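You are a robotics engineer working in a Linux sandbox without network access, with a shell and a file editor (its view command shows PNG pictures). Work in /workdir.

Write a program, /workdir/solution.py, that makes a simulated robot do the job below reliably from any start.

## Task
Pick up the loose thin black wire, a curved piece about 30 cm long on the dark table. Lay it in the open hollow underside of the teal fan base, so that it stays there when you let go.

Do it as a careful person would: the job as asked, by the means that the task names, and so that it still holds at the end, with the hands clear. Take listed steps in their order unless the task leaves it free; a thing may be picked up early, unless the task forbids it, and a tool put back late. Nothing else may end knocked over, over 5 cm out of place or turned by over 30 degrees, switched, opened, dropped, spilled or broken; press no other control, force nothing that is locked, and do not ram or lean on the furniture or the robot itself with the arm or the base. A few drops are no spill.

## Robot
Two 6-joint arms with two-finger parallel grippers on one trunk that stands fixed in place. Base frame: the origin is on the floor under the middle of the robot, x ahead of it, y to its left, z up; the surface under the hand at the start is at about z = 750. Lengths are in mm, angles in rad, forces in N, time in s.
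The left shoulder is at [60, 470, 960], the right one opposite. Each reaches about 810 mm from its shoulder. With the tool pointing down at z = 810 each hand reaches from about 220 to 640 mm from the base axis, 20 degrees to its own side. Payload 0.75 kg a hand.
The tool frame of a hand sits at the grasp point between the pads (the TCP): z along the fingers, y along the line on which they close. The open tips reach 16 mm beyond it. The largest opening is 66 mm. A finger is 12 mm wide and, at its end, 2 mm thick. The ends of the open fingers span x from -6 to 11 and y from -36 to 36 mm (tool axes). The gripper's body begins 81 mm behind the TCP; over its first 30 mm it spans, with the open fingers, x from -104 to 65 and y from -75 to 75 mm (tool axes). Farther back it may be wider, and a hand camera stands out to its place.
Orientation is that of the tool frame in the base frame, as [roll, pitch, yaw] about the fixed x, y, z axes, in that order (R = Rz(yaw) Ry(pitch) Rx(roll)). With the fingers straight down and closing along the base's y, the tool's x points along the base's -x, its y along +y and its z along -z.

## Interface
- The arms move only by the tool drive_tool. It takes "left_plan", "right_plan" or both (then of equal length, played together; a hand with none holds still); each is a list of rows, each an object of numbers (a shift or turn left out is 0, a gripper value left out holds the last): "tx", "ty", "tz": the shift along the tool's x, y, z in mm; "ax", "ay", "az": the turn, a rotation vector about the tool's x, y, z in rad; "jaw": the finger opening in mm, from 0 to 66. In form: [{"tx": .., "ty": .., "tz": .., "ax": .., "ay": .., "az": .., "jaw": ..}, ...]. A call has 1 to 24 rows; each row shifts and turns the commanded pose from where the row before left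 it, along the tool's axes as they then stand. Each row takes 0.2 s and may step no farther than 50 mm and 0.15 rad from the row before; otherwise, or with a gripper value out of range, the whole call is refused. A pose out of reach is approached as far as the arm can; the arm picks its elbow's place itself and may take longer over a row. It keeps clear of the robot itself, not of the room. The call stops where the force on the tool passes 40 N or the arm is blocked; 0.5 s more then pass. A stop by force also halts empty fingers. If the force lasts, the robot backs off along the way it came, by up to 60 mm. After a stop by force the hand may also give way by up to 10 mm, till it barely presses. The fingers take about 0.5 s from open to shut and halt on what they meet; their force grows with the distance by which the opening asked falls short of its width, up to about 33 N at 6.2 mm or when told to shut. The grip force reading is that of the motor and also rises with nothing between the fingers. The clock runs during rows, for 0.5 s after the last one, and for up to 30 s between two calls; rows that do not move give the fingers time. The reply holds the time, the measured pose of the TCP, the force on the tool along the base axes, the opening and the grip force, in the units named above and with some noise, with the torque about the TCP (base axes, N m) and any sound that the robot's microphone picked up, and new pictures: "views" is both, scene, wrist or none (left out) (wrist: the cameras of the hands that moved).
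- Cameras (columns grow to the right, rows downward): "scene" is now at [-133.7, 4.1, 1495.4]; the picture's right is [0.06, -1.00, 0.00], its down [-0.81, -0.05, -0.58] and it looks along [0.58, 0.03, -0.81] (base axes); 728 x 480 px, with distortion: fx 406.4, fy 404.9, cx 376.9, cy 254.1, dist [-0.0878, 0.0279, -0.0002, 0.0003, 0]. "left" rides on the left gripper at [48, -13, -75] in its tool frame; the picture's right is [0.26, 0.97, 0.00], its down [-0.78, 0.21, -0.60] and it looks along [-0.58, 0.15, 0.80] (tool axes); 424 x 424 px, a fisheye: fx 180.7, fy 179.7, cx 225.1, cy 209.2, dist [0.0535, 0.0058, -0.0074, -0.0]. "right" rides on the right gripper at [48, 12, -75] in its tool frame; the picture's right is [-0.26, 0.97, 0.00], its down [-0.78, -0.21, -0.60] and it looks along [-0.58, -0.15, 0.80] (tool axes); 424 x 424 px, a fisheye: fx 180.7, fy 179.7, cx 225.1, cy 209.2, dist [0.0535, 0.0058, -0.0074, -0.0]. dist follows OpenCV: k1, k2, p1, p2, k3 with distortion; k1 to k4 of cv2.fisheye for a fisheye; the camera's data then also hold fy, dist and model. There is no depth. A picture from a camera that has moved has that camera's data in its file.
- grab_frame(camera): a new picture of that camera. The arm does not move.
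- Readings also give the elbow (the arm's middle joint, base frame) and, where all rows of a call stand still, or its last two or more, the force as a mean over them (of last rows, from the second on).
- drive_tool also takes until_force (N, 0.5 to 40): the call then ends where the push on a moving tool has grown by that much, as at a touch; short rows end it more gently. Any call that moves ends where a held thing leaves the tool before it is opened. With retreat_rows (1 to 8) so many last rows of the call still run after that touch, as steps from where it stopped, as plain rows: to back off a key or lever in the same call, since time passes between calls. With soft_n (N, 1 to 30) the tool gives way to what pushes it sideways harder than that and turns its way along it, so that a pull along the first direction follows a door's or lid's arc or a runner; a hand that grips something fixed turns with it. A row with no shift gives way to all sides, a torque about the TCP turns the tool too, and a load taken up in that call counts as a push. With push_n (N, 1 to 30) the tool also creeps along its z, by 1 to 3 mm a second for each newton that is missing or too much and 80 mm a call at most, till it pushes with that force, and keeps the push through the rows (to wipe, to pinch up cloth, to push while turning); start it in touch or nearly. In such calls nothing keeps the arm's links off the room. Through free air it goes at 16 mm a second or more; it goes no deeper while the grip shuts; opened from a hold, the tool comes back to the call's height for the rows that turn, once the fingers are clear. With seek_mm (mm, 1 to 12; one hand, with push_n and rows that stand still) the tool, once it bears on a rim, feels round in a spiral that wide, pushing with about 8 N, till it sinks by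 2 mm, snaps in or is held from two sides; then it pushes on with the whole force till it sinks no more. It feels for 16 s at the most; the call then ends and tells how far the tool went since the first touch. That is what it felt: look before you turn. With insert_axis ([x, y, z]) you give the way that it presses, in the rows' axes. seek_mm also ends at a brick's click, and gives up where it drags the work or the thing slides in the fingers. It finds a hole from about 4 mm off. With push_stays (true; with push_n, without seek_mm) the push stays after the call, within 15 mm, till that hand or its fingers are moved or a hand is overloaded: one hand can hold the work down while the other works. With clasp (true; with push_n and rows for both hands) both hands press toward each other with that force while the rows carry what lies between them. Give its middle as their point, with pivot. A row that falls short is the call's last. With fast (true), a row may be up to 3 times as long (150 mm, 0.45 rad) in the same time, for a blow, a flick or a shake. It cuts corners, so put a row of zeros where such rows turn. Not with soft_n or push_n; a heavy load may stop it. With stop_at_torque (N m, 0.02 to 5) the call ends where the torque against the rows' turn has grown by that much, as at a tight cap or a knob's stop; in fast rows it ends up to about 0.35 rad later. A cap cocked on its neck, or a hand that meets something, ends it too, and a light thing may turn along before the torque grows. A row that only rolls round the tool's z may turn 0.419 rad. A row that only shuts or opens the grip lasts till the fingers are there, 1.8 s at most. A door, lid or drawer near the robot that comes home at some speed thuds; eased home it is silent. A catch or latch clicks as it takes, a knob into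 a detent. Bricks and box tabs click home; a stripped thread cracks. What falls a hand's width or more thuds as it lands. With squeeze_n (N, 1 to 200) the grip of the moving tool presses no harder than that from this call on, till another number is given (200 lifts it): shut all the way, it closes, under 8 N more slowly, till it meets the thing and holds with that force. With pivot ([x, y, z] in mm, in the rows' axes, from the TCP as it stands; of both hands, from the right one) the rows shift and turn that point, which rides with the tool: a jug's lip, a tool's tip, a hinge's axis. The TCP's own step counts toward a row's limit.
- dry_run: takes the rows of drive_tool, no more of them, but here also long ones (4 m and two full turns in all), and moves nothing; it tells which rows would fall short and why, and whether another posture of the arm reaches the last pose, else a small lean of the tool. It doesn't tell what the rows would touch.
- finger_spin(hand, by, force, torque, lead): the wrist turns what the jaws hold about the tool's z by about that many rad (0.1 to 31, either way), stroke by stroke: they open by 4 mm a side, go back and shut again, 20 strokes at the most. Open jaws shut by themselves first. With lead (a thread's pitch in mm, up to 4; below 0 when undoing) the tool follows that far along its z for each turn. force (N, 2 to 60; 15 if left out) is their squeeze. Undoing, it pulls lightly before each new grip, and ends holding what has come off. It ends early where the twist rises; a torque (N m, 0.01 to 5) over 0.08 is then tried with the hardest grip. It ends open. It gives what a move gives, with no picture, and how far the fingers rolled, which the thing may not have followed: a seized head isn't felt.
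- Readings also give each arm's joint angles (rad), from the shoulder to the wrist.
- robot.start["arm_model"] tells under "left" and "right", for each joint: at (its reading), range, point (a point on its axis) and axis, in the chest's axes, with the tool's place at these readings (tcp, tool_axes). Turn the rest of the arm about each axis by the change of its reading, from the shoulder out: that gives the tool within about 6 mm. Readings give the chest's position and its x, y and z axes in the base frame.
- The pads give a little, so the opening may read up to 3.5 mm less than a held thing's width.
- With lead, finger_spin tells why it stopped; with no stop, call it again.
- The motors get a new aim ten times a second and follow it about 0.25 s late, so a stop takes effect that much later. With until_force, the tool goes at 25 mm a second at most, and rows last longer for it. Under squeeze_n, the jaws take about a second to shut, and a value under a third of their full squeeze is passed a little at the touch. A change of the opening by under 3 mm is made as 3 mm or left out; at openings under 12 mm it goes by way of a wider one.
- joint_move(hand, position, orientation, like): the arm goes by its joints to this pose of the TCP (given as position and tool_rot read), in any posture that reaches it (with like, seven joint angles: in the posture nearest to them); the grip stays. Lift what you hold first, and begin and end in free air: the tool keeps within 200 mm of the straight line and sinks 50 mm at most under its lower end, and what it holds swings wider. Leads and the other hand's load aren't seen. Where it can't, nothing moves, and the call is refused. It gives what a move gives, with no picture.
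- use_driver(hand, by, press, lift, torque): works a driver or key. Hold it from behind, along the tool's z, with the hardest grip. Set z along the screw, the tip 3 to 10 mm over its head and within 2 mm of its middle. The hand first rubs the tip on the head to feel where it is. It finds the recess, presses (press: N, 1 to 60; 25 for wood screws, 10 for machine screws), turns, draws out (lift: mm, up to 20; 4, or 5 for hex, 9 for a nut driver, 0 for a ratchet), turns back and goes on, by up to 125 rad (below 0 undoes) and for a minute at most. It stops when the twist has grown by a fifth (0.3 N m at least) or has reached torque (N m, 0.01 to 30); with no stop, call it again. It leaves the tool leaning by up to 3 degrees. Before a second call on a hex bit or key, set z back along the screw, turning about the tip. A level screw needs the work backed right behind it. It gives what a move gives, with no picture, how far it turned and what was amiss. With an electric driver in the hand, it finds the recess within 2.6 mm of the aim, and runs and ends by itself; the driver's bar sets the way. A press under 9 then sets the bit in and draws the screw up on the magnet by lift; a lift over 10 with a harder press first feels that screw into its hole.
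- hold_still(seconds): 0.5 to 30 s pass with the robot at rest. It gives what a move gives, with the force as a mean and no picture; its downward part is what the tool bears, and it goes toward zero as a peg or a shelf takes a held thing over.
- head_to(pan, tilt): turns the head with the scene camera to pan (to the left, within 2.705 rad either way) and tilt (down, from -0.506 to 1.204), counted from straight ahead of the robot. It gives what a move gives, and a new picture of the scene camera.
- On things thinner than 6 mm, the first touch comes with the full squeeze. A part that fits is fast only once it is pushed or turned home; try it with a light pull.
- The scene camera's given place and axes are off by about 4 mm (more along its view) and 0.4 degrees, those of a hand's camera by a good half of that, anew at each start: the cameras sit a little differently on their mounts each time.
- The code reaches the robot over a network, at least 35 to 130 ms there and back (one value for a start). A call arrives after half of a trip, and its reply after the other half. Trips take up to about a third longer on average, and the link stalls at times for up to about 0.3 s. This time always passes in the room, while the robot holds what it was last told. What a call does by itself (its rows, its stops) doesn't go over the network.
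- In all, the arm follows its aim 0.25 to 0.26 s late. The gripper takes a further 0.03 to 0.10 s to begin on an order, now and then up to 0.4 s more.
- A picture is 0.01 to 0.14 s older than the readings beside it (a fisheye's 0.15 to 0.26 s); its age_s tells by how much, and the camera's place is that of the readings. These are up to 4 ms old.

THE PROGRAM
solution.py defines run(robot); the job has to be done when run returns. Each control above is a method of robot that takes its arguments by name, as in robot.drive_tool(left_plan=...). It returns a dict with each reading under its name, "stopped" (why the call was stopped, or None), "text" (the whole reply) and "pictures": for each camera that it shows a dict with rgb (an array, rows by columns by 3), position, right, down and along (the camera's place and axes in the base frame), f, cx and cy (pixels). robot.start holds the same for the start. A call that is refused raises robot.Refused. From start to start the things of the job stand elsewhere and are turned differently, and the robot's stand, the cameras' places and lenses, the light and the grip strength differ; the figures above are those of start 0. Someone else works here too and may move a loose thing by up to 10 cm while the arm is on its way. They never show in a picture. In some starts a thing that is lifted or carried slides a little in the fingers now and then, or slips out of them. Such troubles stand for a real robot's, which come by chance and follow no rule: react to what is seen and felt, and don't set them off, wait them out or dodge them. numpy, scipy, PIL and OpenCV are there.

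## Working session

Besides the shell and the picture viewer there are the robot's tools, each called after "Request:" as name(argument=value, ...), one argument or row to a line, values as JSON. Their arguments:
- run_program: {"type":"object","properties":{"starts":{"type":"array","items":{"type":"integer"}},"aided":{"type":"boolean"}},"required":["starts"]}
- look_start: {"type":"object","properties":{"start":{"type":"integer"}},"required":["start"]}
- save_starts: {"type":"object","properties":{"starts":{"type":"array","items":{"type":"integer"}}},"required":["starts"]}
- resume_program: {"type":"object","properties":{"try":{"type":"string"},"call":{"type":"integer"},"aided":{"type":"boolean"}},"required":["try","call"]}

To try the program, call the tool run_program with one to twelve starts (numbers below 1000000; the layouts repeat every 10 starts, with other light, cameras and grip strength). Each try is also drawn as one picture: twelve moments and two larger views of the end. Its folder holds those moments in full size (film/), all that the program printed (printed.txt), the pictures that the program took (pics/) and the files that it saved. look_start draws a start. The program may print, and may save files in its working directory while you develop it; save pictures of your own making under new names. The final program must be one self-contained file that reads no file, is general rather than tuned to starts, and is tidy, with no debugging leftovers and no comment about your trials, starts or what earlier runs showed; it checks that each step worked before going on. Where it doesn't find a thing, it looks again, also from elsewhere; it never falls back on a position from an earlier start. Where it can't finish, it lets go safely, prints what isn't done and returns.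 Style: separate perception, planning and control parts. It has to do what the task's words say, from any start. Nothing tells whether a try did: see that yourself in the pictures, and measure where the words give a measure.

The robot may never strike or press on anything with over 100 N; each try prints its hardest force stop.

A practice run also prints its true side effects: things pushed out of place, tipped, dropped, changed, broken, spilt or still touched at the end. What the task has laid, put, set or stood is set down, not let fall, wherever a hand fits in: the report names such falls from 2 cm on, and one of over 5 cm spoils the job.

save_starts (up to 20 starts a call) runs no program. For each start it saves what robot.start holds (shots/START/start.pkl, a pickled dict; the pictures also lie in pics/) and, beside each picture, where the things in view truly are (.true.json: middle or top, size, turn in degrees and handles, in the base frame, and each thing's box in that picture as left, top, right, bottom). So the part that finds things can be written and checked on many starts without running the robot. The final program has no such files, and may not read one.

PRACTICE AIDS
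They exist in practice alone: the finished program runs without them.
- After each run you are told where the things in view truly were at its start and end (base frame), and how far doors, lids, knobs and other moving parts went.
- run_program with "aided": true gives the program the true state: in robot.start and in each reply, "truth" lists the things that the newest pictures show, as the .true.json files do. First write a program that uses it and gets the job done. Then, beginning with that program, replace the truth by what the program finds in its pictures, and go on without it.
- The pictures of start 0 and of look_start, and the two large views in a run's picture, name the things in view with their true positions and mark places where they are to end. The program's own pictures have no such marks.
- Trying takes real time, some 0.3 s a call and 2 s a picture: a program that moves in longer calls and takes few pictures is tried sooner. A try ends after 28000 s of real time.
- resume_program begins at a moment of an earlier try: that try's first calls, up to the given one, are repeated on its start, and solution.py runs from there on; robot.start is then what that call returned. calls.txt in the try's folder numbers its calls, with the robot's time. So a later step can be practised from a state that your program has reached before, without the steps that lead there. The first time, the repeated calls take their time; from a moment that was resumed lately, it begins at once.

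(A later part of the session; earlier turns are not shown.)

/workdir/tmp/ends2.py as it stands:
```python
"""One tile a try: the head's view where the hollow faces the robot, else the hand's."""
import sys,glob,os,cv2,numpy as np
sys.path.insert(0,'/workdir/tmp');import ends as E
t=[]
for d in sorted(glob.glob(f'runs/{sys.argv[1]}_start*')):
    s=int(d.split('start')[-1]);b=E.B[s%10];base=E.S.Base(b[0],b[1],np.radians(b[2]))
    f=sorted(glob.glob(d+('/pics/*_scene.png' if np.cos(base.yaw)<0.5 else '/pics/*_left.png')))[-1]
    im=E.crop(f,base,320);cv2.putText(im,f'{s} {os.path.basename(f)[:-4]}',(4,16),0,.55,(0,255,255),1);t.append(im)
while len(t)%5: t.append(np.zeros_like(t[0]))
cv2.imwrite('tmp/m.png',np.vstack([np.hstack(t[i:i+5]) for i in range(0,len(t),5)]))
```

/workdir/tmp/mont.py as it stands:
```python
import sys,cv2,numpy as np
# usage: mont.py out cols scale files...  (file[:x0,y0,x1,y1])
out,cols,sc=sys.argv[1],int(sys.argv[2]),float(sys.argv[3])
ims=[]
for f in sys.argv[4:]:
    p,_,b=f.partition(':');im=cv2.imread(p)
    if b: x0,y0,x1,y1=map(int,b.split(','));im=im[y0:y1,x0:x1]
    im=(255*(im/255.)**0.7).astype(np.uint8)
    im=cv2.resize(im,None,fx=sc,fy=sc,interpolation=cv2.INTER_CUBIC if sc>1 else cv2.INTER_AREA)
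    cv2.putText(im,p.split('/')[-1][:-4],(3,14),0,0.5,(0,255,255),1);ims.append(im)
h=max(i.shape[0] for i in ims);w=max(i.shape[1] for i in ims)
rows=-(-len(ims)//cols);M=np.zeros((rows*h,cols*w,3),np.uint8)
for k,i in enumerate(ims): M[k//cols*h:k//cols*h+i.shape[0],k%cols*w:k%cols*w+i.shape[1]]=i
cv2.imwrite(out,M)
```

```bash
cd /workdir && cat src/f_control.py src/d_more.py
```

```text
# ======================================================================================
# Control
# ======================================================================================

TRAVEL_HEIGHT = 260.0
STRAIGHT_ELBOW = 0.4
BENT_ARM = [0.0, 0.0, 0.0, 1.6, 0.0, 1.6, 0.0]       # joint angles with the hand ahead, pointing down
SIGHT_OPENING = 34.0         # the hand's camera sees the wire between the fingers
TOUCH_OPENING = 18.0         # both fingertips get down to the table even if the hand is a little askew
PINCH_OPENING = 1.35         # a full squeeze can press the wire into a pad, where it then clings
RELEASE_OPENING = 16.0
FIRM, EMPTY, SHUT = 0.9, 0.35, 12.0      # grip forces in N


class Setback(Exception):
    """A step has failed. The job can be taken up again."""


class Slip(Setback):
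    """The wire has left the fingers."""


class NotDone(Exception):
    """The job cannot go on."""


class Rig:
    """The robot with its newest readings, and its cameras."""

    def __init__(self, robot):
        self.robot = robot
        self.readings = dict(robot.start)
        self.arms = {hand: Arm(self, hand) for hand in ("left", "right")}

    def call(self, control, **arguments):
        reply = getattr(self.robot, control)(**arguments)
        self.readings.update(reply)
        return reply

    def look(self, camera):
        """A new view, with the robot's own parts masked."""
        picture = self.call("grab_frame", camera=camera)["pictures"][camera]
        bodies = []
        for hand, arm in self.arms.items():
            bodies += arm.finger_corners() + (arm.own_corners() if hand == camera else arm.link_corners())
        shoulder = self.arms["left"].kinematics.shoulder
        bodies += [grid([-300, shoulder[0] + PLATE_AHEAD], [y, y + 100], [shoulder[2] - PLATE_BELOW])
                   for y in range(-700, 700, 100)]
        return view_past(picture, bodies)

    def face(self, place):
        """Turn the head toward a place on the table."""
        x, y, z = np.array([*place[:2], TABLE_Z]) - self.robot.start["pictures"]["scene"]["position"]
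        self.call("head_to", pan=float(np.arctan2(y, x)),
                  tilt=float(np.clip(np.arctan2(-z, np.hypot(x, y)), 0.3, 1.15)))


class Arm:
    """Moves one hand through poses."""

    def __init__(self, rig, hand):
        self.rig, self.hand = rig, hand
        self.kinematics = Kinematics(rig.readings, hand)
        tcp, axes = self.frame()
        own_view = view_past(rig.readings["pictures"][hand], self.finger_corners() + self.own_corners())
        self.eye = own_view.moved(tcp, -tcp, axes.T)

    def reading(self, name):
        return np.array(self.rig.readings[f"{self.hand}_{name}"], float)

    def frame(self):
        return self.reading("position"), Rotation.from_euler("xyz", self.reading("tool_rot")).as_matrix()

    def pose(self):
        return self.kinematics.pose_of(*self.frame())

    def finger_corners(self):
        tcp, axes = self.frame()
        return [tcp + corners @ axes.T for corners in finger_bodies(float(self.reading("width")))]

    def own_corners(self):
        """What of the hand, apart from the fingers, shows in its own camera."""
        tcp, axes = self.frame()
        return [tcp + grid([-110, 20], [y, y + 50], [-110, -62]) @ axes.T for y in (-75, -25, 25)]

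    def link_corners(self):
        """The hand and the arm's links as other cameras see them."""
        tcp, axes = self.frame()
        cube = grid([-48, 48], [-48, 48], [-48, 48])
        shoulder, elbow = self.kinematics.shoulder, self.reading("elbow")
        wrist = tcp - self.kinematics.hand * axes[:, 2]
        return ([tcp + grid(*(box + [-8, 8])) @ axes.T for box, _ in HAND[3:]]
                + [np.vstack([cube + elbow, cube + wrist]), np.vstack([cube + elbow, cube + shoulder]),
                   shoulder + grid([-110, 110], [-110, 110], [-PLATE_BELOW, 30])])

    def drive(self, rows, **options):
        """Returns why the call was stopped, or None."""
        return self.rig.call("drive_tool", **{f"{self.hand}_plan": rows}, **options)["stopped"]

    def rows_through(self, poses):
        tcps, axes = tool_frames(np.vstack([self.pose(), poses]))
        rows = []
        for k in range(len(poses)):
            shift = (tcps[k + 1] - tcps[k]) @ axes[k]
            spin = Rotation.from_matrix(axes[k].T @ axes[k + 1]).as_rotvec()
            rows.append(dict(zip(("tx", "ty", "tz", "ax", "ay", "az"), map(float, [*shift, *spin]))))
        return rows

    def can_pass(self, goals):
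        """Whether the arm can go through these poses, clear of the robot's own body."""
        poses = between(np.vstack([self.pose(), goals[:-1]]), np.array(goals), 6).reshape(-1, 6)
        return "fall short" not in self.rig.robot.dry_run(**{f"{self.hand}_plan": self.rows_through(poses)})["text"]

    def move(self, goal, step=30.0, turn=0.11, within=25.0, jaw=None, stops=0):
        """Go straight to a pose. The soft joints fall short of a command, so the rest of the way
        is sent again. More than the given number of stops, or staying far off, is a setback."""
        for _ in range(5 + stops):
            here = self.pose()
            count = 1 + int(max(np.linalg.norm(goal[:3] - here[:3]) / step, np.linalg.norm(goal[3:] - here[3:]) / turn))
            rows = self.rows_through(between(here, goal, count)[:24])
            if jaw is not None:
                rows[0]["jaw"], jaw = float(jaw), None
            stopped = self.drive(rows)
            if stopped and "left the tool" in stopped:      # also told when the fingers only settle
                squeeze = self.squeeze()
                if squeeze < EMPTY or squeeze > SHUT and self.tips_look_bare():
                    raise Slip("the wire slipped out of the fingers")
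            elif stopped:
                stops -= 1
                if stops < 0:
                    raise Setback(f"the {self.hand} arm was stopped ({stopped})")
            off = self.pose() - goal
            if np.linalg.norm(off[:3]) < within and np.linalg.norm(off[3:]) < 0.04 + within / 200.0:
                return
        if np.linalg.norm(off[:3]) > within + 20.0:
            raise Setback(f"the {self.hand} hand did not reach its goal")

    def at_height(self, height, pose=None):
        pose = np.array(self.pose() if pose is None else pose)
        pose[2] = TABLE_Z + height
        return pose

    def is_up(self):
        return self.pose()[2] > TABLE_Z + TRAVEL_HEIGHT - 25.0

    def swing_to(self, goal):
        """Go to a pose by the joints. A straight move can bend a stretched elbow the wrong way."""
        tcp, axes = tool_frames(goal)
        with suppress(self.rig.robot.Refused):
            self.rig.call("joint_move", hand=self.hand, position=tcp[0].tolist(), like=BENT_ARM,
                          orientation=Rotation.from_matrix(axes[0]).as_euler("xyz").tolist())

    def travel(self, goal, jaw=None):
        """Take the hand to a pose by way of a height that clears everything on the table."""
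        height = max(TRAVEL_HEIGHT, goal[2] - TABLE_Z)
        if not self.is_up():
            self.move(self.at_height(TRAVEL_HEIGHT), within=40.0, stops=2)
        self.move(self.at_height(height, goal), step=38.0, turn=0.13, within=40.0, jaw=jaw, stops=1)
        if goal[2] < TABLE_Z + height:
            self.move(goal)

    def park(self, height=310.0):
        """Take the hand out of the head camera's view of the table."""
        shoulder = self.kinematics.shoulder
        rest = np.array([shoulder[0] + 300.0, 1.05 * shoulder[1], TABLE_Z + height, 0.0, 0.0, 0.0])
        if self.reading("joint angles")[3] < STRAIGHT_ELBOW and self.is_up():
            self.swing_to(rest)
        if np.linalg.norm(self.pose()[:3] - rest[:3]) > 70.0:
            self.travel(rest)

    def open_to(self, opening):
        for _ in range(3):
            self.drive([{"jaw": float(opening)}] + [{}] * 3)
            if self.reading("width") > opening - 5.0:
                return
        raise NotDone("the fingers do not open")

    def shut(self):
        self.drive([{"jaw": 0.0}] * 4)

    def touch_table(self):
        """Feel down along the fingers; False if they meet something else or nothing.
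        The joints' friction can read like a light touch, so a high stop is tried with more force."""
        for force in (4.0, 11.0, 11.0):
            before = self.pose()[2]
            touched = self.drive([{"tz": 3.0}] * 8, until_force=force)
            height = self.pose()[2]
            if touched and (height < TABLE_Z + 3.0 or force > 4.0 and before - height < 2.0):
                return height < TABLE_Z + 10.0
        return False

    def pinch(self):
        """Close the fingers on the wire; False if it is not between them. They stop up to a
        millimetre off what is asked, so they close anew until they press it."""
        for opening in np.linspace(11.0, 7.0, 7):
            self.drive([{"jaw": PINCH_OPENING}] * 4)
            width, force = self.reading("width"), self.reading("grip_force")
            if force > SHUT and width < 0.5:
                self.shut()
                return True
            if force < FIRM and width < PINCH_OPENING - 0.25:
                return False
            if force > FIRM and (width < 2.2 or opening < 9.0):      # two strands are thicker
                return True
            self.drive([{"jaw": float(opening)}] * 3)
        return False

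    def squeeze(self):
        """The mean force of the grip, which is next to nothing when a light pinch is empty."""
        forces = []
        for _ in range(3):
            shut = self.reading("grip_force") > SHUT and self.reading("width") < 0.5
            self.drive([{"jaw": 0.0} if shut else {}])
            forces.append(self.reading("grip_force"))
        return np.mean(forces)

    def strand_at_tips(self, grey):
        """How plainly this picture of its own camera shows a strand at either fingertip."""
        reach = float(self.reading("width")) / 2.0
        return max(strand_at_tip(grey, self.eye.project([6.0, y, TIP])) for y in (-reach, reach))

    def tips_look_bare(self):
        return self.strand_at_tips(self.rig.look(self.hand).rgb.mean(2)) < 0.15

    def wire_clings(self):
        """Whether the wire hangs on one of the slightly open fingers: it then moves with that
        finger as they open wider."""
        before = self.rig.look(self.hand)
        self.open_to(50.0)
        return self.strand_at_tips(darkened(before, self.rig.look(self.hand))) > 0.105


def view_past(picture, bodies):
    """A view with the robot's own parts marked as hiding the room."""
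    view = View(picture)
    for corners in bodies:
        ahead = (corners - view.position) @ view.axes[2]
        if ahead.max() > 20.0:
            view.hide(corners)
    return view


def hand_offset(view, base, tip):
    """How the hand truly stands to the fan base, against its readings, from its own camera:
    a shift and a turn about the fingertips. None if the picture does not confirm the base."""
    def posed(x):
        return view.moved(tip, x[:3], Rotation.from_rotvec(x[3:] / 100.0).as_matrix()), base

    prior = np.array([0.15, 0.15, 0.25, 0.35, 0.35, 0.35])
    x, in_view, match = fit_contour(posed, np.zeros(6), prior, (22, 14, 8, 5, 3))
    if in_view < 0.18 or match < 0.65 or np.linalg.norm(x[:3]) > 35.0 or np.linalg.norm(x[3:]) > 16.0:
        return None
    return x[:3], Rotation.from_rotvec(x[3:] / 100.0).as_matrix()


def hangs_over_rim(view, base, tip):
    """Whether the hand's camera shows a dark strand that runs out across the edge of the low wall."""
    offset = hand_offset(view, base, tip)
    if offset is not None:
        view = view.moved(tip, *offset)
    rim, wall = np.hsplit(resample(np.hstack(tray_rings(400)[:2, np.arange(-80, 80)]), 1.0), 2)
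    band = base.place(rim + np.arange(1.5, 6.0)[:, None, None] * unit(wall - rim))
    green = np.log(view.sample(view.rgb[..., 1], view.project(band)) + 10.0)
    dips = (ndimage.grey_closing(green, (1, 9)) - green) * ndimage.minimum_filter1d(view.shows(band), 17, axis=1)
    track = dips[0]
    for row in dips[1:]:
        track = np.minimum(ndimage.maximum_filter1d(track, 5), row)
    return track.max() > 0.18
```

```bash
cd /workdir && cat src/b_percept.py; cat tmp/build.sh; cat tmp/t41.py
```

```text
# ======================================================================================
# Perception
# ======================================================================================

class View:
    """One picture with the pose and the lens of its camera."""

    def __init__(self, picture):
        self.rgb = np.asarray(picture["rgb"], np.float32)
        self.position = np.array(picture["position"], float)
        self.axes = np.array([picture["right"], picture["down"], picture["along"]], float)
        self.focal = np.array([picture["f"], picture.get("fy", picture["f"])], float)
        self.centre = np.array([picture["cx"], picture["cy"]], float)
        self.dist = np.concatenate([np.asarray(picture.get("dist", []), float), np.zeros(5)])
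        self.fisheye = picture.get("model") == "fisheye"
        self.clear = np.ones(self.rgb.shape[:2], np.uint8)     # 0 where the room is hidden
        if self.fisheye:
            self.clear[:] = 0
            cv2.circle(self.clear, tuple(int(c) for c in self.centre), int(1.13 * self.focal[0]), 1, -1)
        red, green, blue = cv2.split(cv2.GaussianBlur(self.rgb, (0, 0), 0.7))
        cyan = np.minimum(green, blue)
        self.teal = (cyan - red) / (cyan + 20.0)

    def project(self, points):
        x, y, z = np.moveaxis((np.asarray(points, float) - self.position) @ self.axes.T, -1, 0)
        k = self.dist
        if self.fisheye:
            r = np.hypot(x, y) + 1e-9
            angle = np.minimum(np.arctan2(r, z), 1.7)
            a2 = angle * angle
            scale = angle * (1 + a2 * (k[0] + a2 * (k[1] + a2 * (k[2] + a2 * k[3])))) / r
            u, v = x * scale, y * scale
        else:
            a, b = x / np.maximum(z, 1.0), y / np.maximum(z, 1.0)
            r2 = np.minimum(a * a + b * b, 2.5)
            gain = 1 + r2 * (k[0] + r2 * (k[1] + r2 * k[4]))
            u = a * gain + 2 * k[2] * a * b + k[3] * (r2 + 2 * a * a)
            v = b * gain + k[2] * (r2 + 2 * b * b) + 2 * k[3] * a * b
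        return np.stack([u, v], -1) * self.focal + self.centre

    def on_level(self, pixel, z):
        """The point at height z that shows at this pixel."""
        ray = np.append((pixel - self.centre) / self.focal, 1.0) @ self.axes
        guess = self.position + ray * (z - self.position[2]) / min(ray[2], -0.05)
        fit = least_squares(lambda xy: self.project([*xy, z]) - pixel, guess[:2])
        return np.append(fit.x, z)

    @staticmethod
    def sample(image, pixels):
        return ndimage.map_coordinates(image, [pixels[..., 1], pixels[..., 0]], order=1)

    def shows(self, points):
        return self.sample(self.clear.astype(np.float32), self.project(points)) > 0.99

    def hide(self, corners):
        """Mark what lies behind a convex body as hidden."""
        corners = np.asarray(corners, float)
        share = np.linspace(0.0, 1.0, 5)[:, None, None, None]
        pixels = self.project(share * corners[:, None] + (1 - share) * corners).reshape(-1, 2)
        cv2.fillConvexPoly(self.clear, cv2.convexHull(np.clip(pixels, -4000, 4000).astype(np.int32)), 0)

    def moved(self, pivot, shift, turn):
        """The same picture with the camera turned about pivot and then shifted."""
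        other = object.__new__(View)
        other.__dict__.update(self.__dict__)
        other.position = pivot + turn @ (self.position - pivot) + shift
        other.axes = self.axes @ turn.T
        return other


# ---- The fan base --------------------------------------------------------------------

TEAL = 0.25


def base_contour(view, base, spacing=6.0):
    """Points on the fan base's outline as this camera sees it, and their outward normals
    in the picture. Tray and neck each show as a convex figure."""
    eye = base.local(view.position)
    ahead = unit(np.array([0.0, 0.0, 50.0]) - eye)
    side = unit(np.cross(ahead, [0.3, 1.0, 0.2]))
    frame = np.array([side, np.cross(ahead, side), ahead])

    def flat(points):
        seen = (points - eye) @ frame.T
        return seen[:, :2] / np.maximum(seen[:, 2:], 5.0)

    hulls = [part[cv2.convexHull(flat(part).astype(np.float32) * 1000, returnPoints=False)[:, 0]]
             for part in (TRAY, NECK)]
    points, normals = [], []
    for hull, other in (hulls, hulls[::-1]):
        closed = np.vstack([hull, hull[:1]])
        loop = resample(closed, spacing)[:-1]
        fence = flat(other)
        edges = np.roll(fence, -1, 0) - fence
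        offsets = flat(loop)[:, None] - fence
        sides = edges[:, 0] * offsets[..., 1] - edges[:, 1] * offsets[..., 0]
        free = (sides > 0).any(1) & (sides < 0).any(1)
        pixels = view.project(base.place(loop))
        along = unit(np.roll(pixels, -1, 0) - np.roll(pixels, 1, 0))
        normal = np.column_stack([along[:, 1], -along[:, 0]])
        normal *= np.sign(np.sum((pixels - pixels.mean(0)) * normal))
        points.append(loop[free])
        normals.append(normal[free])
    return np.vstack(points), np.vstack(normals)


def faces_base(view, base):
    """Whether this picture would show most of the fan base's outline."""
    return view.shows(base.place(base_contour(view, base)[0])).mean() > 0.5


def resample(line, spacing):
    """Evenly spaced points along a polyline, both ends included."""
    arc = np.concatenate([[0.0], np.cumsum(np.linalg.norm(np.diff(line, axis=0), axis=1))])
    at = np.linspace(0.0, arc[-1], max(2, int(round(arc[-1] / spacing)) + 1))
    return np.column_stack([np.interp(at, arc, column) for column in line.T])


def fit_contour(posed, start, prior, reaches):
    """Move the fan base's outline onto the teal edges of a picture.

    posed(x) gives the view and the base for the unknowns x, and prior holds the weights that
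    keep each of them near zero. Returns x, the share of the outline that is in view, and the
    share of that which lies on an edge."""
    x = np.array(start, float)
    for reach in reaches:
        view, base = posed(x)
        points, normals = base_contour(view, base)
        pixels = view.project(base.place(points))
        steps = np.arange(-reach - 1.5, reach + 1.6, 0.5)
        lines = pixels[:, None] + steps[:, None] * normals[:, None]
        # Teal is weighed by brightness, so that a blurred edge is found at its middle.
        cover = view.sample(np.maximum(view.teal, 0.0) * (view.rgb[..., 1] + 20.0), lines)
        teal = view.sample(view.teal, lines)
        drop = np.where((teal[:, :-6] > TEAL) & (teal[:, 6:] < 0.75 * teal[:, :-6]),
                        cover[:, :-6] - cover[:, 6:], 0.0)
        edges = lines[np.arange(len(lines)), drop.argmax(1) + 3]
        in_view = view.shows(base.place(points))
        found = in_view & (drop.max(1) > 0) & (view.sample(view.clear.astype(np.float32), edges) > 0.99)
        if found.sum() < 12:
            return x, in_view.mean(), 0.0

        def misfit(trial):
            trial_view, trial_base = posed(trial)
            offsets = trial_view.project(trial_base.place(points[found])) - edges[found]
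            return np.concatenate([np.sum(offsets * normals[found], 1), trial * prior])

        fit = least_squares(misfit, x, loss="soft_l1", f_scale=reach / 6.0, max_nfev=8)
        x = fit.x
    tolerance = 2.5 if view.fisheye else 1.2
    return x, in_view.mean(), np.sum(np.abs(fit.fun[:found.sum()]) < tolerance) / in_view.sum()


def track_base(view, base):
    """Refine a guess of the fan base's pose in a picture of the head camera.
    Returns the pose and the share of its outline that the picture confirms."""
    def posed(x):
        return (view.moved(view.position, x[3] * view.axes[2], np.eye(3)),
                Base(base.x + x[0], base.y + x[1], base.yaw + x[2] / 100.0))

    x, in_view, match = fit_contour(posed, np.zeros(4), np.array([0, 0, 0, 0.3]), (10, 6, 3, 2))
    return posed(x)[1], match if in_view > 0.45 else 0.0


def silhouette(view, base):
    mask = np.zeros(view.clear.shape, np.uint8)
    for part in (TRAY, NECK):
        pixels = np.clip(view.project(base.place(part)), -4000, 4000)
        cv2.fillConvexPoly(mask, cv2.convexHull(np.round(pixels).astype(np.int32)), 1)
    return mask


def find_base(view):
    """The fan base in a picture of the head camera, or None. Other teal things are told
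    from it by their outline."""
    labels, count = ndimage.label(ndimage.binary_fill_holes(view.teal > TEAL))
    best, best_match = None, 0.7
    for label in 1 + np.flatnonzero(np.bincount(labels.ravel(), minlength=count + 1)[1:] > 900):
        blob = labels == label
        rows, columns = np.nonzero(blob)
        pixels = np.column_stack([columns, rows]).astype(np.float32)
        anchors = [pixels.mean(0)]
        if len(pixels) > 5000:      # it may be two things that overlap in the picture
            spread = np.linalg.svd(pixels - anchors[0], full_matrices=False)[2][0]
            half = (pixels - anchors[0]) @ spread > 0
            anchors += [pixels[half].mean(0), pixels[~half].mean(0)]
        for anchor in anchors:
            middle = view.on_level(anchor, BASE_MIDDLE_Z + 40.0)
            guesses = []
            for yaw in np.radians(np.arange(0, 360, 12)):
                guess = Base(middle[0], middle[1], yaw)
                moments = cv2.moments(silhouette(view, guess))
                if moments["m00"] == 0:
                    continue
                shown = np.array([moments["m10"], moments["m01"]]) / moments["m00"]
                guess = Base(*(2 * middle - view.on_level(shown, middle[2]))[:2], yaw)
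                mask = silhouette(view, guess) > 0
                guesses.append((np.sum(mask & blob) / np.sum((mask & (view.clear > 0)) | blob), guess))
            for _, guess in sorted(guesses, reverse=True)[:4]:
                base, match = track_base(view, guess)
                if match > best_match:
                    best, best_match = base, match
            if best_match > 0.9:
                return best
    return best


cd /workdir; cat src/[a-g]_*.py > solution.py; [ "$1" = final ] || cat tmp/dev.py >> solution.py; python3 -m py_compile solution.py
import sys,re,numpy as np
B={0:(562,151,-7),1:(535,103,172),2:(474,188,-176),3:(547,140,-176),4:(544,145,-11),5:(481,188,166),6:(476,138,-7),7:(428,46,83),8:(473,180,-89),9:(516,193,3)}
for d in sys.argv[1:]:
    s=int(d.split('start')[-1]);bx,by,yw=B[s%10];yw=np.radians(yw);c,sn=np.cos(yw),np.sin(yw)
    L=open(d+'/log.txt').read().split('\n')
    k=[i for i,l in enumerate(L) if l.startswith('OFFSET')][0]
    print(d)
    for l in L[k-7:]:
        m=re.match(r'\s+t=(\S+) l n=(\d+) (\[.*?\]) F=.* w=(\S+)',l)
        if m and m.group(2)!='1':
            p=eval(m.group(3));dx,dy=p[0]-bx,p[1]-by
            print('   ',m.group(1),[round(dx*c+dy*sn),round(-dx*sn+dy*c),round(p[2]-750)],'lean',round(p[3]*c+p[4]*sn,2),round(-p[3]*sn+p[4]*c,2),'yaw',round((p[5]-yw+np.pi)%(2*np.pi)-np.pi,2),m.group(4))
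            if float(m.group(4))>10: break
        elif l.startswith('TRUE'): print('      ',l[l.index('local'):l.index('base')])
        elif l.startswith('OFFSET'): print('      ',l)
```

Request:
run_program(
  starts=[150,151,152,153,154,155,156,157,158,159],
)

```text
start 150: the program ran to its end; ended at 99 s after 69 calls; force stops 0; side effects: none; picture: runs/045_start150/film.png
truly, at the start (base frame, mm): black wire middle [250.0, 233.0, 751.0]; fan base middle [562.0, 151.0, 785.0], turned -7.0 degrees; yellow screwdriver middle [574.0, -418.0, 758.0], turned -51.0 degrees; capacitor middle [619.0, -442.0, 761.0], turned -14.0 degrees; capacitor lead middle [678.0, -436.0, 755.0]; guard nut middle [703.0, -525.0, 757.0], turned -90.0 degrees; white motor lead middle [700.0, -334.0, 762.0]; yellow motor lead middle [698.0, -333.0, 758.0]; bottom plate middle [721.0, -642.0, 798.0], turned -83.0 degrees; rear guard middle [704.0, -687.0, 815.0], turned -90.0 degrees
truly, at the end (base frame, mm): black wire middle [647.0, 110.0, 781.0]; fan base middle [562.0, 151.0, 785.0], turned -7.0 degrees; yellow screwdriver middle [574.0, -418.0, 758.0], turned -51.0 degrees; pliers middle [321.0, 642.0, 758.0], turned 0.0 degrees; capacitor middle [619.0, -442.0, 761.0], turned -14.0 degrees; insulating tape middle [490.0, 610.0, 759.0], turned -90.0 degrees; switch screw middle [656.0, -374.0, 752.0], turned -91.0 degrees; capacitor lead middle [679.0, -454.0, 755.0]; capacitor lead middle [678.0, -436.0, 755.0]; guard nut middle [703.0, -525.0, 757.0], turned -90.0 degrees; white motor lead middle [700.0, -334.0, 762.0]; yellow motor lead middle [698.0, -333.0, 758.0]; blue motor lead middle [700.0, -339.0, 754.0]; bottom plate middle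 [721.0, -642.0, 798.0], turned -83.0 degrees; paint brush middle [560.0, 705.0, 757.0], turned 7.0 degrees; rear guard middle [704.0, -687.0, 815.0], turned -90.0 degrees
truly, parts that move: high key slides from 0 (shut) to 6 (open) mm: -0 at the start, -0 to -0 on the way, -0 at the end; low key slides from 0 (shut) to 6 (open) mm: -0 at the start, -0 to -0 on the way, -0 at the end; medium key slides from 0 (shut) to 6 (open) mm: -0 at the start, -0 to -0 on the way, -0 at the end; off key slides from 0 (shut) to 6 (open) mm: -0 at the start, -0 to -0 on the way, -0 at the end

start 151: the program ran to its end; ended at 118 s after 72 calls; force stops 0; side effects: none; picture: runs/045_start151/film.png
truly, at the start (base frame, mm): black wire middle [300.0, 183.0, 751.0]; fan base middle [535.0, 103.0, 785.0], turned 172.0 degrees; speed switch middle [449.0, 119.0, 789.0], turned 172.0 degrees; pliers middle [371.0, 592.0, 758.0], turned 0.0 degrees; insulating tape middle [540.0, 560.0, 759.0], turned -90.0 degrees; front cover middle [678.0, -144.0, 765.0], turned -74.0 degrees; swing knob middle [666.0, -235.0, 758.0], turned -95.0 degrees
truly, at the end (base frame, mm): black wire middle [466.0, 133.0, 790.0]; fan base middle [535.0, 103.0, 785.0], turned 172.0 degrees; pliers middle [371.0, 592.0, 758.0], turned 0.0 degrees; insulating tape middle [540.0, 560.0, 759.0], turned -90.0 degrees; yellow screwdriver middle [624.0, -468.0, 758.0], turned -51.0 degrees; capacitor middle [669.0, -492.0, 761.0], turned -14.0 degrees; paint brush middle [610.0, 655.0, 757.0], turned 7.0 degrees
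truly, parts that move: low key slides from 0 (shut) to 6 (open) mm: -0 at the start, -0 to -0 on the way, -0 at the end; medium key slides from 0 (shut) to 6 (open) mm: -0 at the start, -0 to -0 on the way, -0 at the end; off key slides from 0 (shut) to 6 (open) mm: -0 at the start, -0 to -0 on the way, -0 at the end

start 152: the program ran to its end; ended at 98 s after 65 calls; force stops 0; side effects: none; picture: runs/045_start152/film.png
truly, at the start (base frame, mm): black wire middle [300.0, 233.0, 751.0]; fan base middle [474.0, 188.0, 785.0], turned -176.0 degrees; speed switch middle [387.0, 186.0, 789.0], turned -176.0 degrees; pliers middle [371.0, 642.0, 758.0], turned 0.0 degrees; insulating tape middle [540.0, 610.0, 759.0], turned -90.0 degrees
truly, at the end (base frame, mm): black wire middle [392.0, 187.0, 787.0]; fan base middle [474.0, 188.0, 785.0], turned -176.0 degrees; pliers middle [371.0, 642.0, 758.0], turned 0.0 degrees; insulating tape middle [540.0, 610.0, 759.0], turned -90.0 degrees; yellow screwdriver middle [624.0, -418.0, 758.0], turned -51.0 degrees; speed switch middle [387.0, 186.0, 789.0], turned -176.0 degrees; medium key middle [400.0, 196.0, 770.0], slid to -0.0 (shut 0.0, open 6.0); capacitor middle [669.0, -442.0, 761.0], turned -14.0 degrees
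truly, parts that move: medium key slides from 0 (shut) to 6 (open) mm: -0 at the start, -0 to -0 on the way, -0 at the end

start 153: the program ran to its end; ended at 123 s after 78 calls; force stops 0; side effects: none; picture: runs/045_start153/film.png
truly, at the start (base frame, mm): black wire middle [300.0, 183.0, 751.0]; fan base middle [547.0, 141.0, 785.0], turned -176.0 degrees; speed switch middle [460.0, 138.0, 789.0], turned -176.0 degrees; pliers middle [371.0, 592.0, 758.0], turned 0.0 degrees; insulating tape middle [540.0, 560.0, 759.0], turned -90.0 degrees
truly, at the end (base frame, mm): black wire middle [470.0, 145.0, 784.0]; fan base middle [547.0, 141.0, 785.0], turned -176.0 degrees; pliers middle [371.0, 592.0, 758.0], turned 0.0 degrees; insulating tape middle [540.0, 560.0, 759.0], turned -90.0 degrees; yellow screwdriver middle [624.0, -468.0, 758.0], turned -51.0 degrees; capacitor middle [669.0, -492.0, 761.0], turned -14.0 degrees; paint brush middle [610.0, 655.0, 757.0], turned 7.0 degrees
truly, parts that move: low key slides from 0 (shut) to 6 (open) mm: -0 at the start, -0 to -0 on the way, -0 at the end; medium key slides from 0 (shut) to 6 (open) mm: -0 at the start, -0 to -0 on the way, -0 at the end; off key slides from 0 (shut) to 6 (open) mm: -0 at the start, -0 to -0 on the way, -0 at the end; high key slides from 0 (shut) to 6 (open) mm: -0 at the start, -0 to -0 on the way, -0 at the end

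start 154: the program ran to its end; ended at 95 s after 67 calls; force stops 0; side effects: none; picture: runs/045_start154/film.png
truly, at the start (base frame, mm): black wire middle [250.0, 233.0, 751.0]; fan base middle [544.0, 145.0, 785.0], turned -11.0 degrees; pliers middle [321.0, 642.0, 758.0], turned 0.0 degrees; insulating tape middle [490.0, 610.0, 759.0], turned -90.0 degrees; front cover middle [628.0, -94.0, 765.0], turned -74.0 degrees
truly, at the end (base frame, mm): black wire middle [632.0, 104.0, 782.0]; fan base middle [544.0, 145.0, 785.0], turned -11.0 degrees; pliers middle [321.0, 642.0, 758.0], turned 0.0 degrees; insulating tape middle [490.0, 610.0, 759.0], turned -90.0 degrees; yellow screwdriver middle [574.0, -418.0, 758.0], turned -51.0 degrees; capacitor middle [619.0, -442.0, 761.0], turned -14.0 degrees; paint brush middle [560.0, 705.0, 757.0], turned 7.0 degrees
truly, parts that move: off key slides from 0 (shut) to 6 (open) mm: -0 at the start, -0 to -0 on the way, -0 at the end; low key slides from 0 (shut) to 6 (open) mm: -0 at the start, -0 to -0 on the way, -0 at the end; medium key slides from 0 (shut) to 6 (open) mm: -0 at the start, -0 to -0 on the way, -0 at the end; high key slides from 0 (shut) to 6 (open) mm: -0 at the start, -0 to -0 on the way, -0 at the end

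start 155: the program ran to its end; ended at 102 s after 67 calls; force stops 0; side effects: none; picture: runs/045_start155/film.png
truly, at the start (base frame, mm): black wire middle [250.0, 233.0, 751.0]; fan base middle [481.0, 188.0, 785.0], turned 166.0 degrees; speed switch middle [397.0, 212.0, 789.0], turned 166.0 degrees; pliers middle [321.0, 642.0, 758.0], turned 0.0 degrees; insulating tape middle [490.0, 610.0, 759.0], turned -90.0 degrees; front cover middle [628.0, -94.0, 765.0], turned -74.0 degrees
truly, at the end (base frame, mm): black wire middle [414.0, 191.0, 795.0]; fan base middle [481.0, 188.0, 785.0], turned 166.0 degrees; pliers middle [321.0, 642.0, 758.0], turned 0.0 degrees; insulating tape middle [490.0, 610.0, 759.0], turned -90.0 degrees; yellow screwdriver middle [574.0, -418.0, 758.0], turned -51.0 degrees; high key middle [417.0, 236.0, 770.0], slid to -0.0 (shut 0.0, open 6.0); speed switch middle [397.0, 212.0, 789.0], turned 166.0 degrees; medium key middle [412.0, 218.0, 770.0], slid to -0.0 (shut 0.0, open 6.0); capacitor middle [619.0, -442.0, 761.0], turned -14.0 degrees; low key middle [408.0, 200.0, 770.0], slid to -0.0 (shut 0.0, open 6.0); paint brush middle [560.0, 705.0, 757.0], turned 7.0 degrees
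truly, parts that move: low key slides from 0 (shut) to 6 (open) mm: -0 at the start, -0 to -0 on the way, -0 at the end; medium key slides from 0 (shut) to 6 (open) mm: -0 at the start, -0 to -0 on the way, -0 at the end; high key slides from 0 (shut) to 6 (open) mm: -0 at the start, -0 to -0 on the way, -0 at the end

start 156: the program ran to its end; ended at 115 s after 74 calls; force stops 0; side effects: none; picture: runs/045_start156/film.png
truly, at the start (base frame, mm): black wire middle [250.0, 183.0, 751.0]; fan base middle [476.0, 138.0, 785.0], turned -7.0 degrees
truly, at the end (base frame, mm): black wire middle [556.0, 107.0, 782.0]; fan base middle [476.0, 138.0, 785.0], turned -7.0 degrees; pliers middle [321.0, 592.0, 758.0], turned 0.0 degrees; insulating tape middle [490.0, 560.0, 759.0], turned -90.0 degrees; yellow screwdriver middle [574.0, -468.0, 758.0], turned -51.0 degrees; capacitor middle [619.0, -492.0, 761.0], turned -14.0 degrees; paint brush middle [560.0, 655.0, 757.0], turned 7.0 degrees
truly, parts that move: off key slides from 0 (shut) to 6 (open) mm: -0 at the start, -0 to -0 on the way, -0 at the end; low key slides from 0 (shut) to 6 (open) mm: -0 at the start, -0 to -0 on the way, -0 at the end; medium key slides from 0 (shut) to 6 (open) mm: -0 at the start, -0 to -0 on the way, -0 at the end; high key slides from 0 (shut) to 6 (open) mm: -0 at the start, -0 to -0 on the way, -0 at the end

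start 157: the program ran to its end; ended at 124 s after 78 calls; force stops 0; side effects: none; picture: runs/045_start157/film.png
truly, at the start (base frame, mm): black wire middle [250.0, 183.0, 751.0]; fan base middle [428.0, 46.0, 785.0], turned 83.0 degrees; speed switch middle [442.0, 132.0, 789.0], turned 83.0 degrees; pliers middle [321.0, 592.0, 758.0], turned 0.0 degrees; insulating tape middle [490.0, 560.0, 759.0], turned -90.0 degrees
truly, at the end (base frame, mm): black wire middle [448.0, 110.0, 790.0]; fan base middle [428.0, 46.0, 785.0], turned 83.0 degrees; pliers middle [321.0, 592.0, 758.0], turned 0.0 degrees; insulating tape middle [490.0, 560.0, 759.0], turned -90.0 degrees; yellow screwdriver middle [574.0, -468.0, 758.0], turned -51.0 degrees; capacitor middle [619.0, -492.0, 761.0], turned -14.0 degrees; paint brush middle [560.0, 655.0, 757.0], turned 7.0 degrees

start 158: the program ran to its end; ended at 95 s after 66 calls; force stops 0; side effects: none; picture: runs/045_start158/film.png
truly, at the start (base frame, mm): black wire middle [250.0, 283.0, 751.0]; fan base middle [473.0, 180.0, 785.0], turned -89.0 degrees; yellow screwdriver middle [574.0, -368.0, 758.0], turned -51.0 degrees; capacitor middle [619.0, -392.0, 761.0], turned -14.0 degrees; guard nut middle [703.0, -475.0, 757.0], turned -90.0 degrees; rear guard middle [704.0, -637.0, 815.0], turned -90.0 degrees; bottom plate middle [721.0, -592.0, 798.0], turned -83.0 degrees; front guard middle [704.0, -637.0, 786.0], turned -90.0 degrees; speed switch middle [471.0, 93.0, 789.0], turned -89.0 degrees
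truly, at the end (base frame, mm): black wire middle [454.0, 102.0, 786.0]; fan base middle [473.0, 180.0, 785.0], turned -89.0 degrees; yellow screwdriver middle [574.0, -368.0, 758.0], turned -51.0 degrees; capacitor middle [619.0, -392.0, 761.0], turned -14.0 degrees; pliers middle [321.0, 692.0, 758.0], turned 0.0 degrees; insulating tape middle [490.0, 660.0, 759.0], turned -90.0 degrees; guard nut middle [703.0, -475.0, 757.0], turned -90.0 degrees; rear guard middle [704.0, -637.0, 815.0], turned -90.0 degrees; bottom plate middle [721.0, -592.0, 798.0], turned -83.0 degrees; front guard middle [704.0, -637.0, 786.0], turned -90.0 degrees
truly, parts that move: off key slides from 0 (shut) to 6 (open) mm: -0 at the start, -0 to -0 on the way, -0 at the end; low key slides from 0 (shut) to 6 (open) mm: -0 at the start, -0 to -0 on the way, -0 at the end; medium key slides from 0 (shut) to 6 (open) mm: -0 at the start, -0 to -0 on the way, -0 at the end; high key slides from 0 (shut) to 6 (open) mm: -0 at the start, -0 to -0 on the way, -0 at the end

start 159: the program ran to its end; ended at 94 s after 68 calls; force stops 0; side effects: none; picture: runs/045_start159/film.png
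truly, at the start (base frame, mm): black wire middle [250.0, 283.0, 751.0]; fan base middle [516.0, 193.0, 785.0], turned 3.0 degrees; yellow screwdriver middle [574.0, -368.0, 758.0], turned -51.0 degrees; capacitor middle [619.0, -392.0, 761.0], turned -14.0 degrees; guard nut middle [703.0, -475.0, 757.0], turned -90.0 degrees; rear guard middle [704.0, -637.0, 815.0], turned -90.0 degrees; bottom plate middle [721.0, -592.0, 798.0], turned -83.0 degrees; front guard middle [704.0, -637.0, 786.0], turned -90.0 degrees; white motor lead middle [700.0, -284.0, 762.0]
truly, at the end (base frame, mm): black wire middle [618.0, 218.0, 779.0]; fan base middle [516.0, 193.0, 785.0], turned 3.0 degrees; yellow screwdriver middle [574.0, -368.0, 758.0], turned -51.0 degrees; capacitor middle [619.0, -392.0, 761.0], turned -14.0 degrees; pliers middle [321.0, 692.0, 758.0], turned 0.0 degrees; insulating tape middle [490.0, 660.0, 759.0], turned -90.0 degrees; guard nut middle [703.0, -475.0, 757.0], turned -90.0 degrees; rear guard middle [704.0, -637.0, 815.0], turned -90.0 degrees; bottom plate middle [721.0, -592.0, 798.0], turned -83.0 degrees; front guard middle [704.0, -637.0, 786.0], turned -90.0 degrees; white motor lead middle [700.0, -284.0, 762.0]
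truly, parts that move: high key slides from 0 (shut) to 6 (open) mm: -0 at the start, -0 to -0 on the way, -0 at the end; off key slides from 0 (shut) to 6 (open) mm: -0 at the start, -0 to -0 on the way, -0 at the end; low key slides from 0 (shut) to 6 (open) mm: -0 at the start, -0 to -0 on the way, -0 at the end; medium key slides from 0 (shut) to 6 (open) mm: -0 at the start, -0 to -0 on the way, -0 at the end
```

```bash
cd /workdir && export OMP_NUM_THREADS=1 OPENBLAS_NUM_THREADS=1 && python3 tmp/ends2.py 045 && tail -n 5 runs/045_start*/printed.txt
```

```text
==> runs/045_start150/printed.txt <==

==> runs/045_start151/printed.txt <==

==> runs/045_start152/printed.txt <==

==> runs/045_start153/printed.txt <==

==> runs/045_start154/printed.txt <==

==> runs/045_start155/printed.txt <==

==> runs/045_start156/printed.txt <==

==> runs/045_start157/printed.txt <==

==> runs/045_start158/printed.txt <==

==> runs/045_start159/printed.txt <==
```

View /workdir/tmp/m.png

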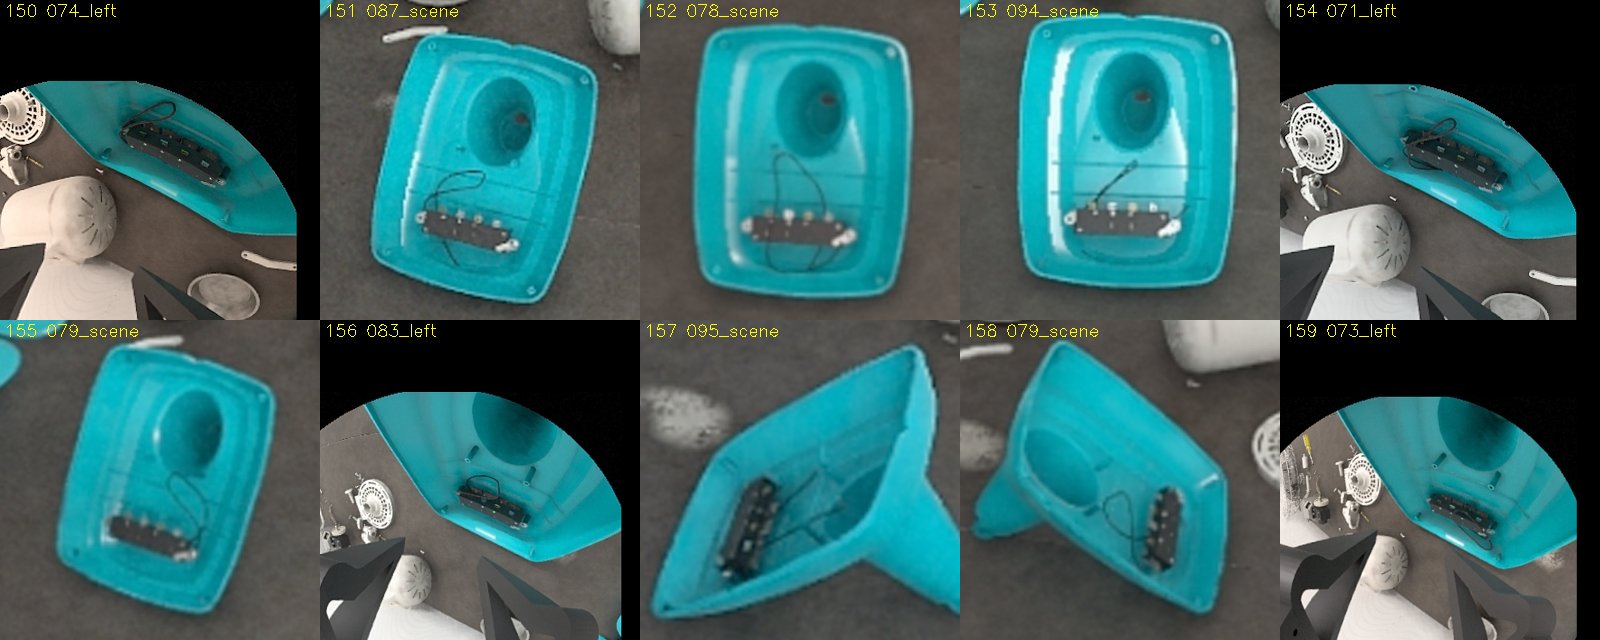

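```bash
cd /workdir && ls runs/045_start157/pics | grep png | tail -6 && L157=$(ls runs/045_start157/pics/*_left.png | tail -1) && python3 tmp/mont.py tmp/m.png 3 3 runs/045_start159/pics/073_left.png:150,0,360,210 $L157:130,0,340,210 runs/045_start150/pics/074_left.png:150,0,360,210 runs/045_start154/pics/071_left.png:150,0,360,210 runs/045_start156/pics/083_left.png:150,0,360,210 $(ls runs/045_start158/pics/*_left.png | tail -1):130,0,340,210
```

```text
067_left.png
083_left.png
085_left.png
086_left.png
087_left.png
095_scene.png
```

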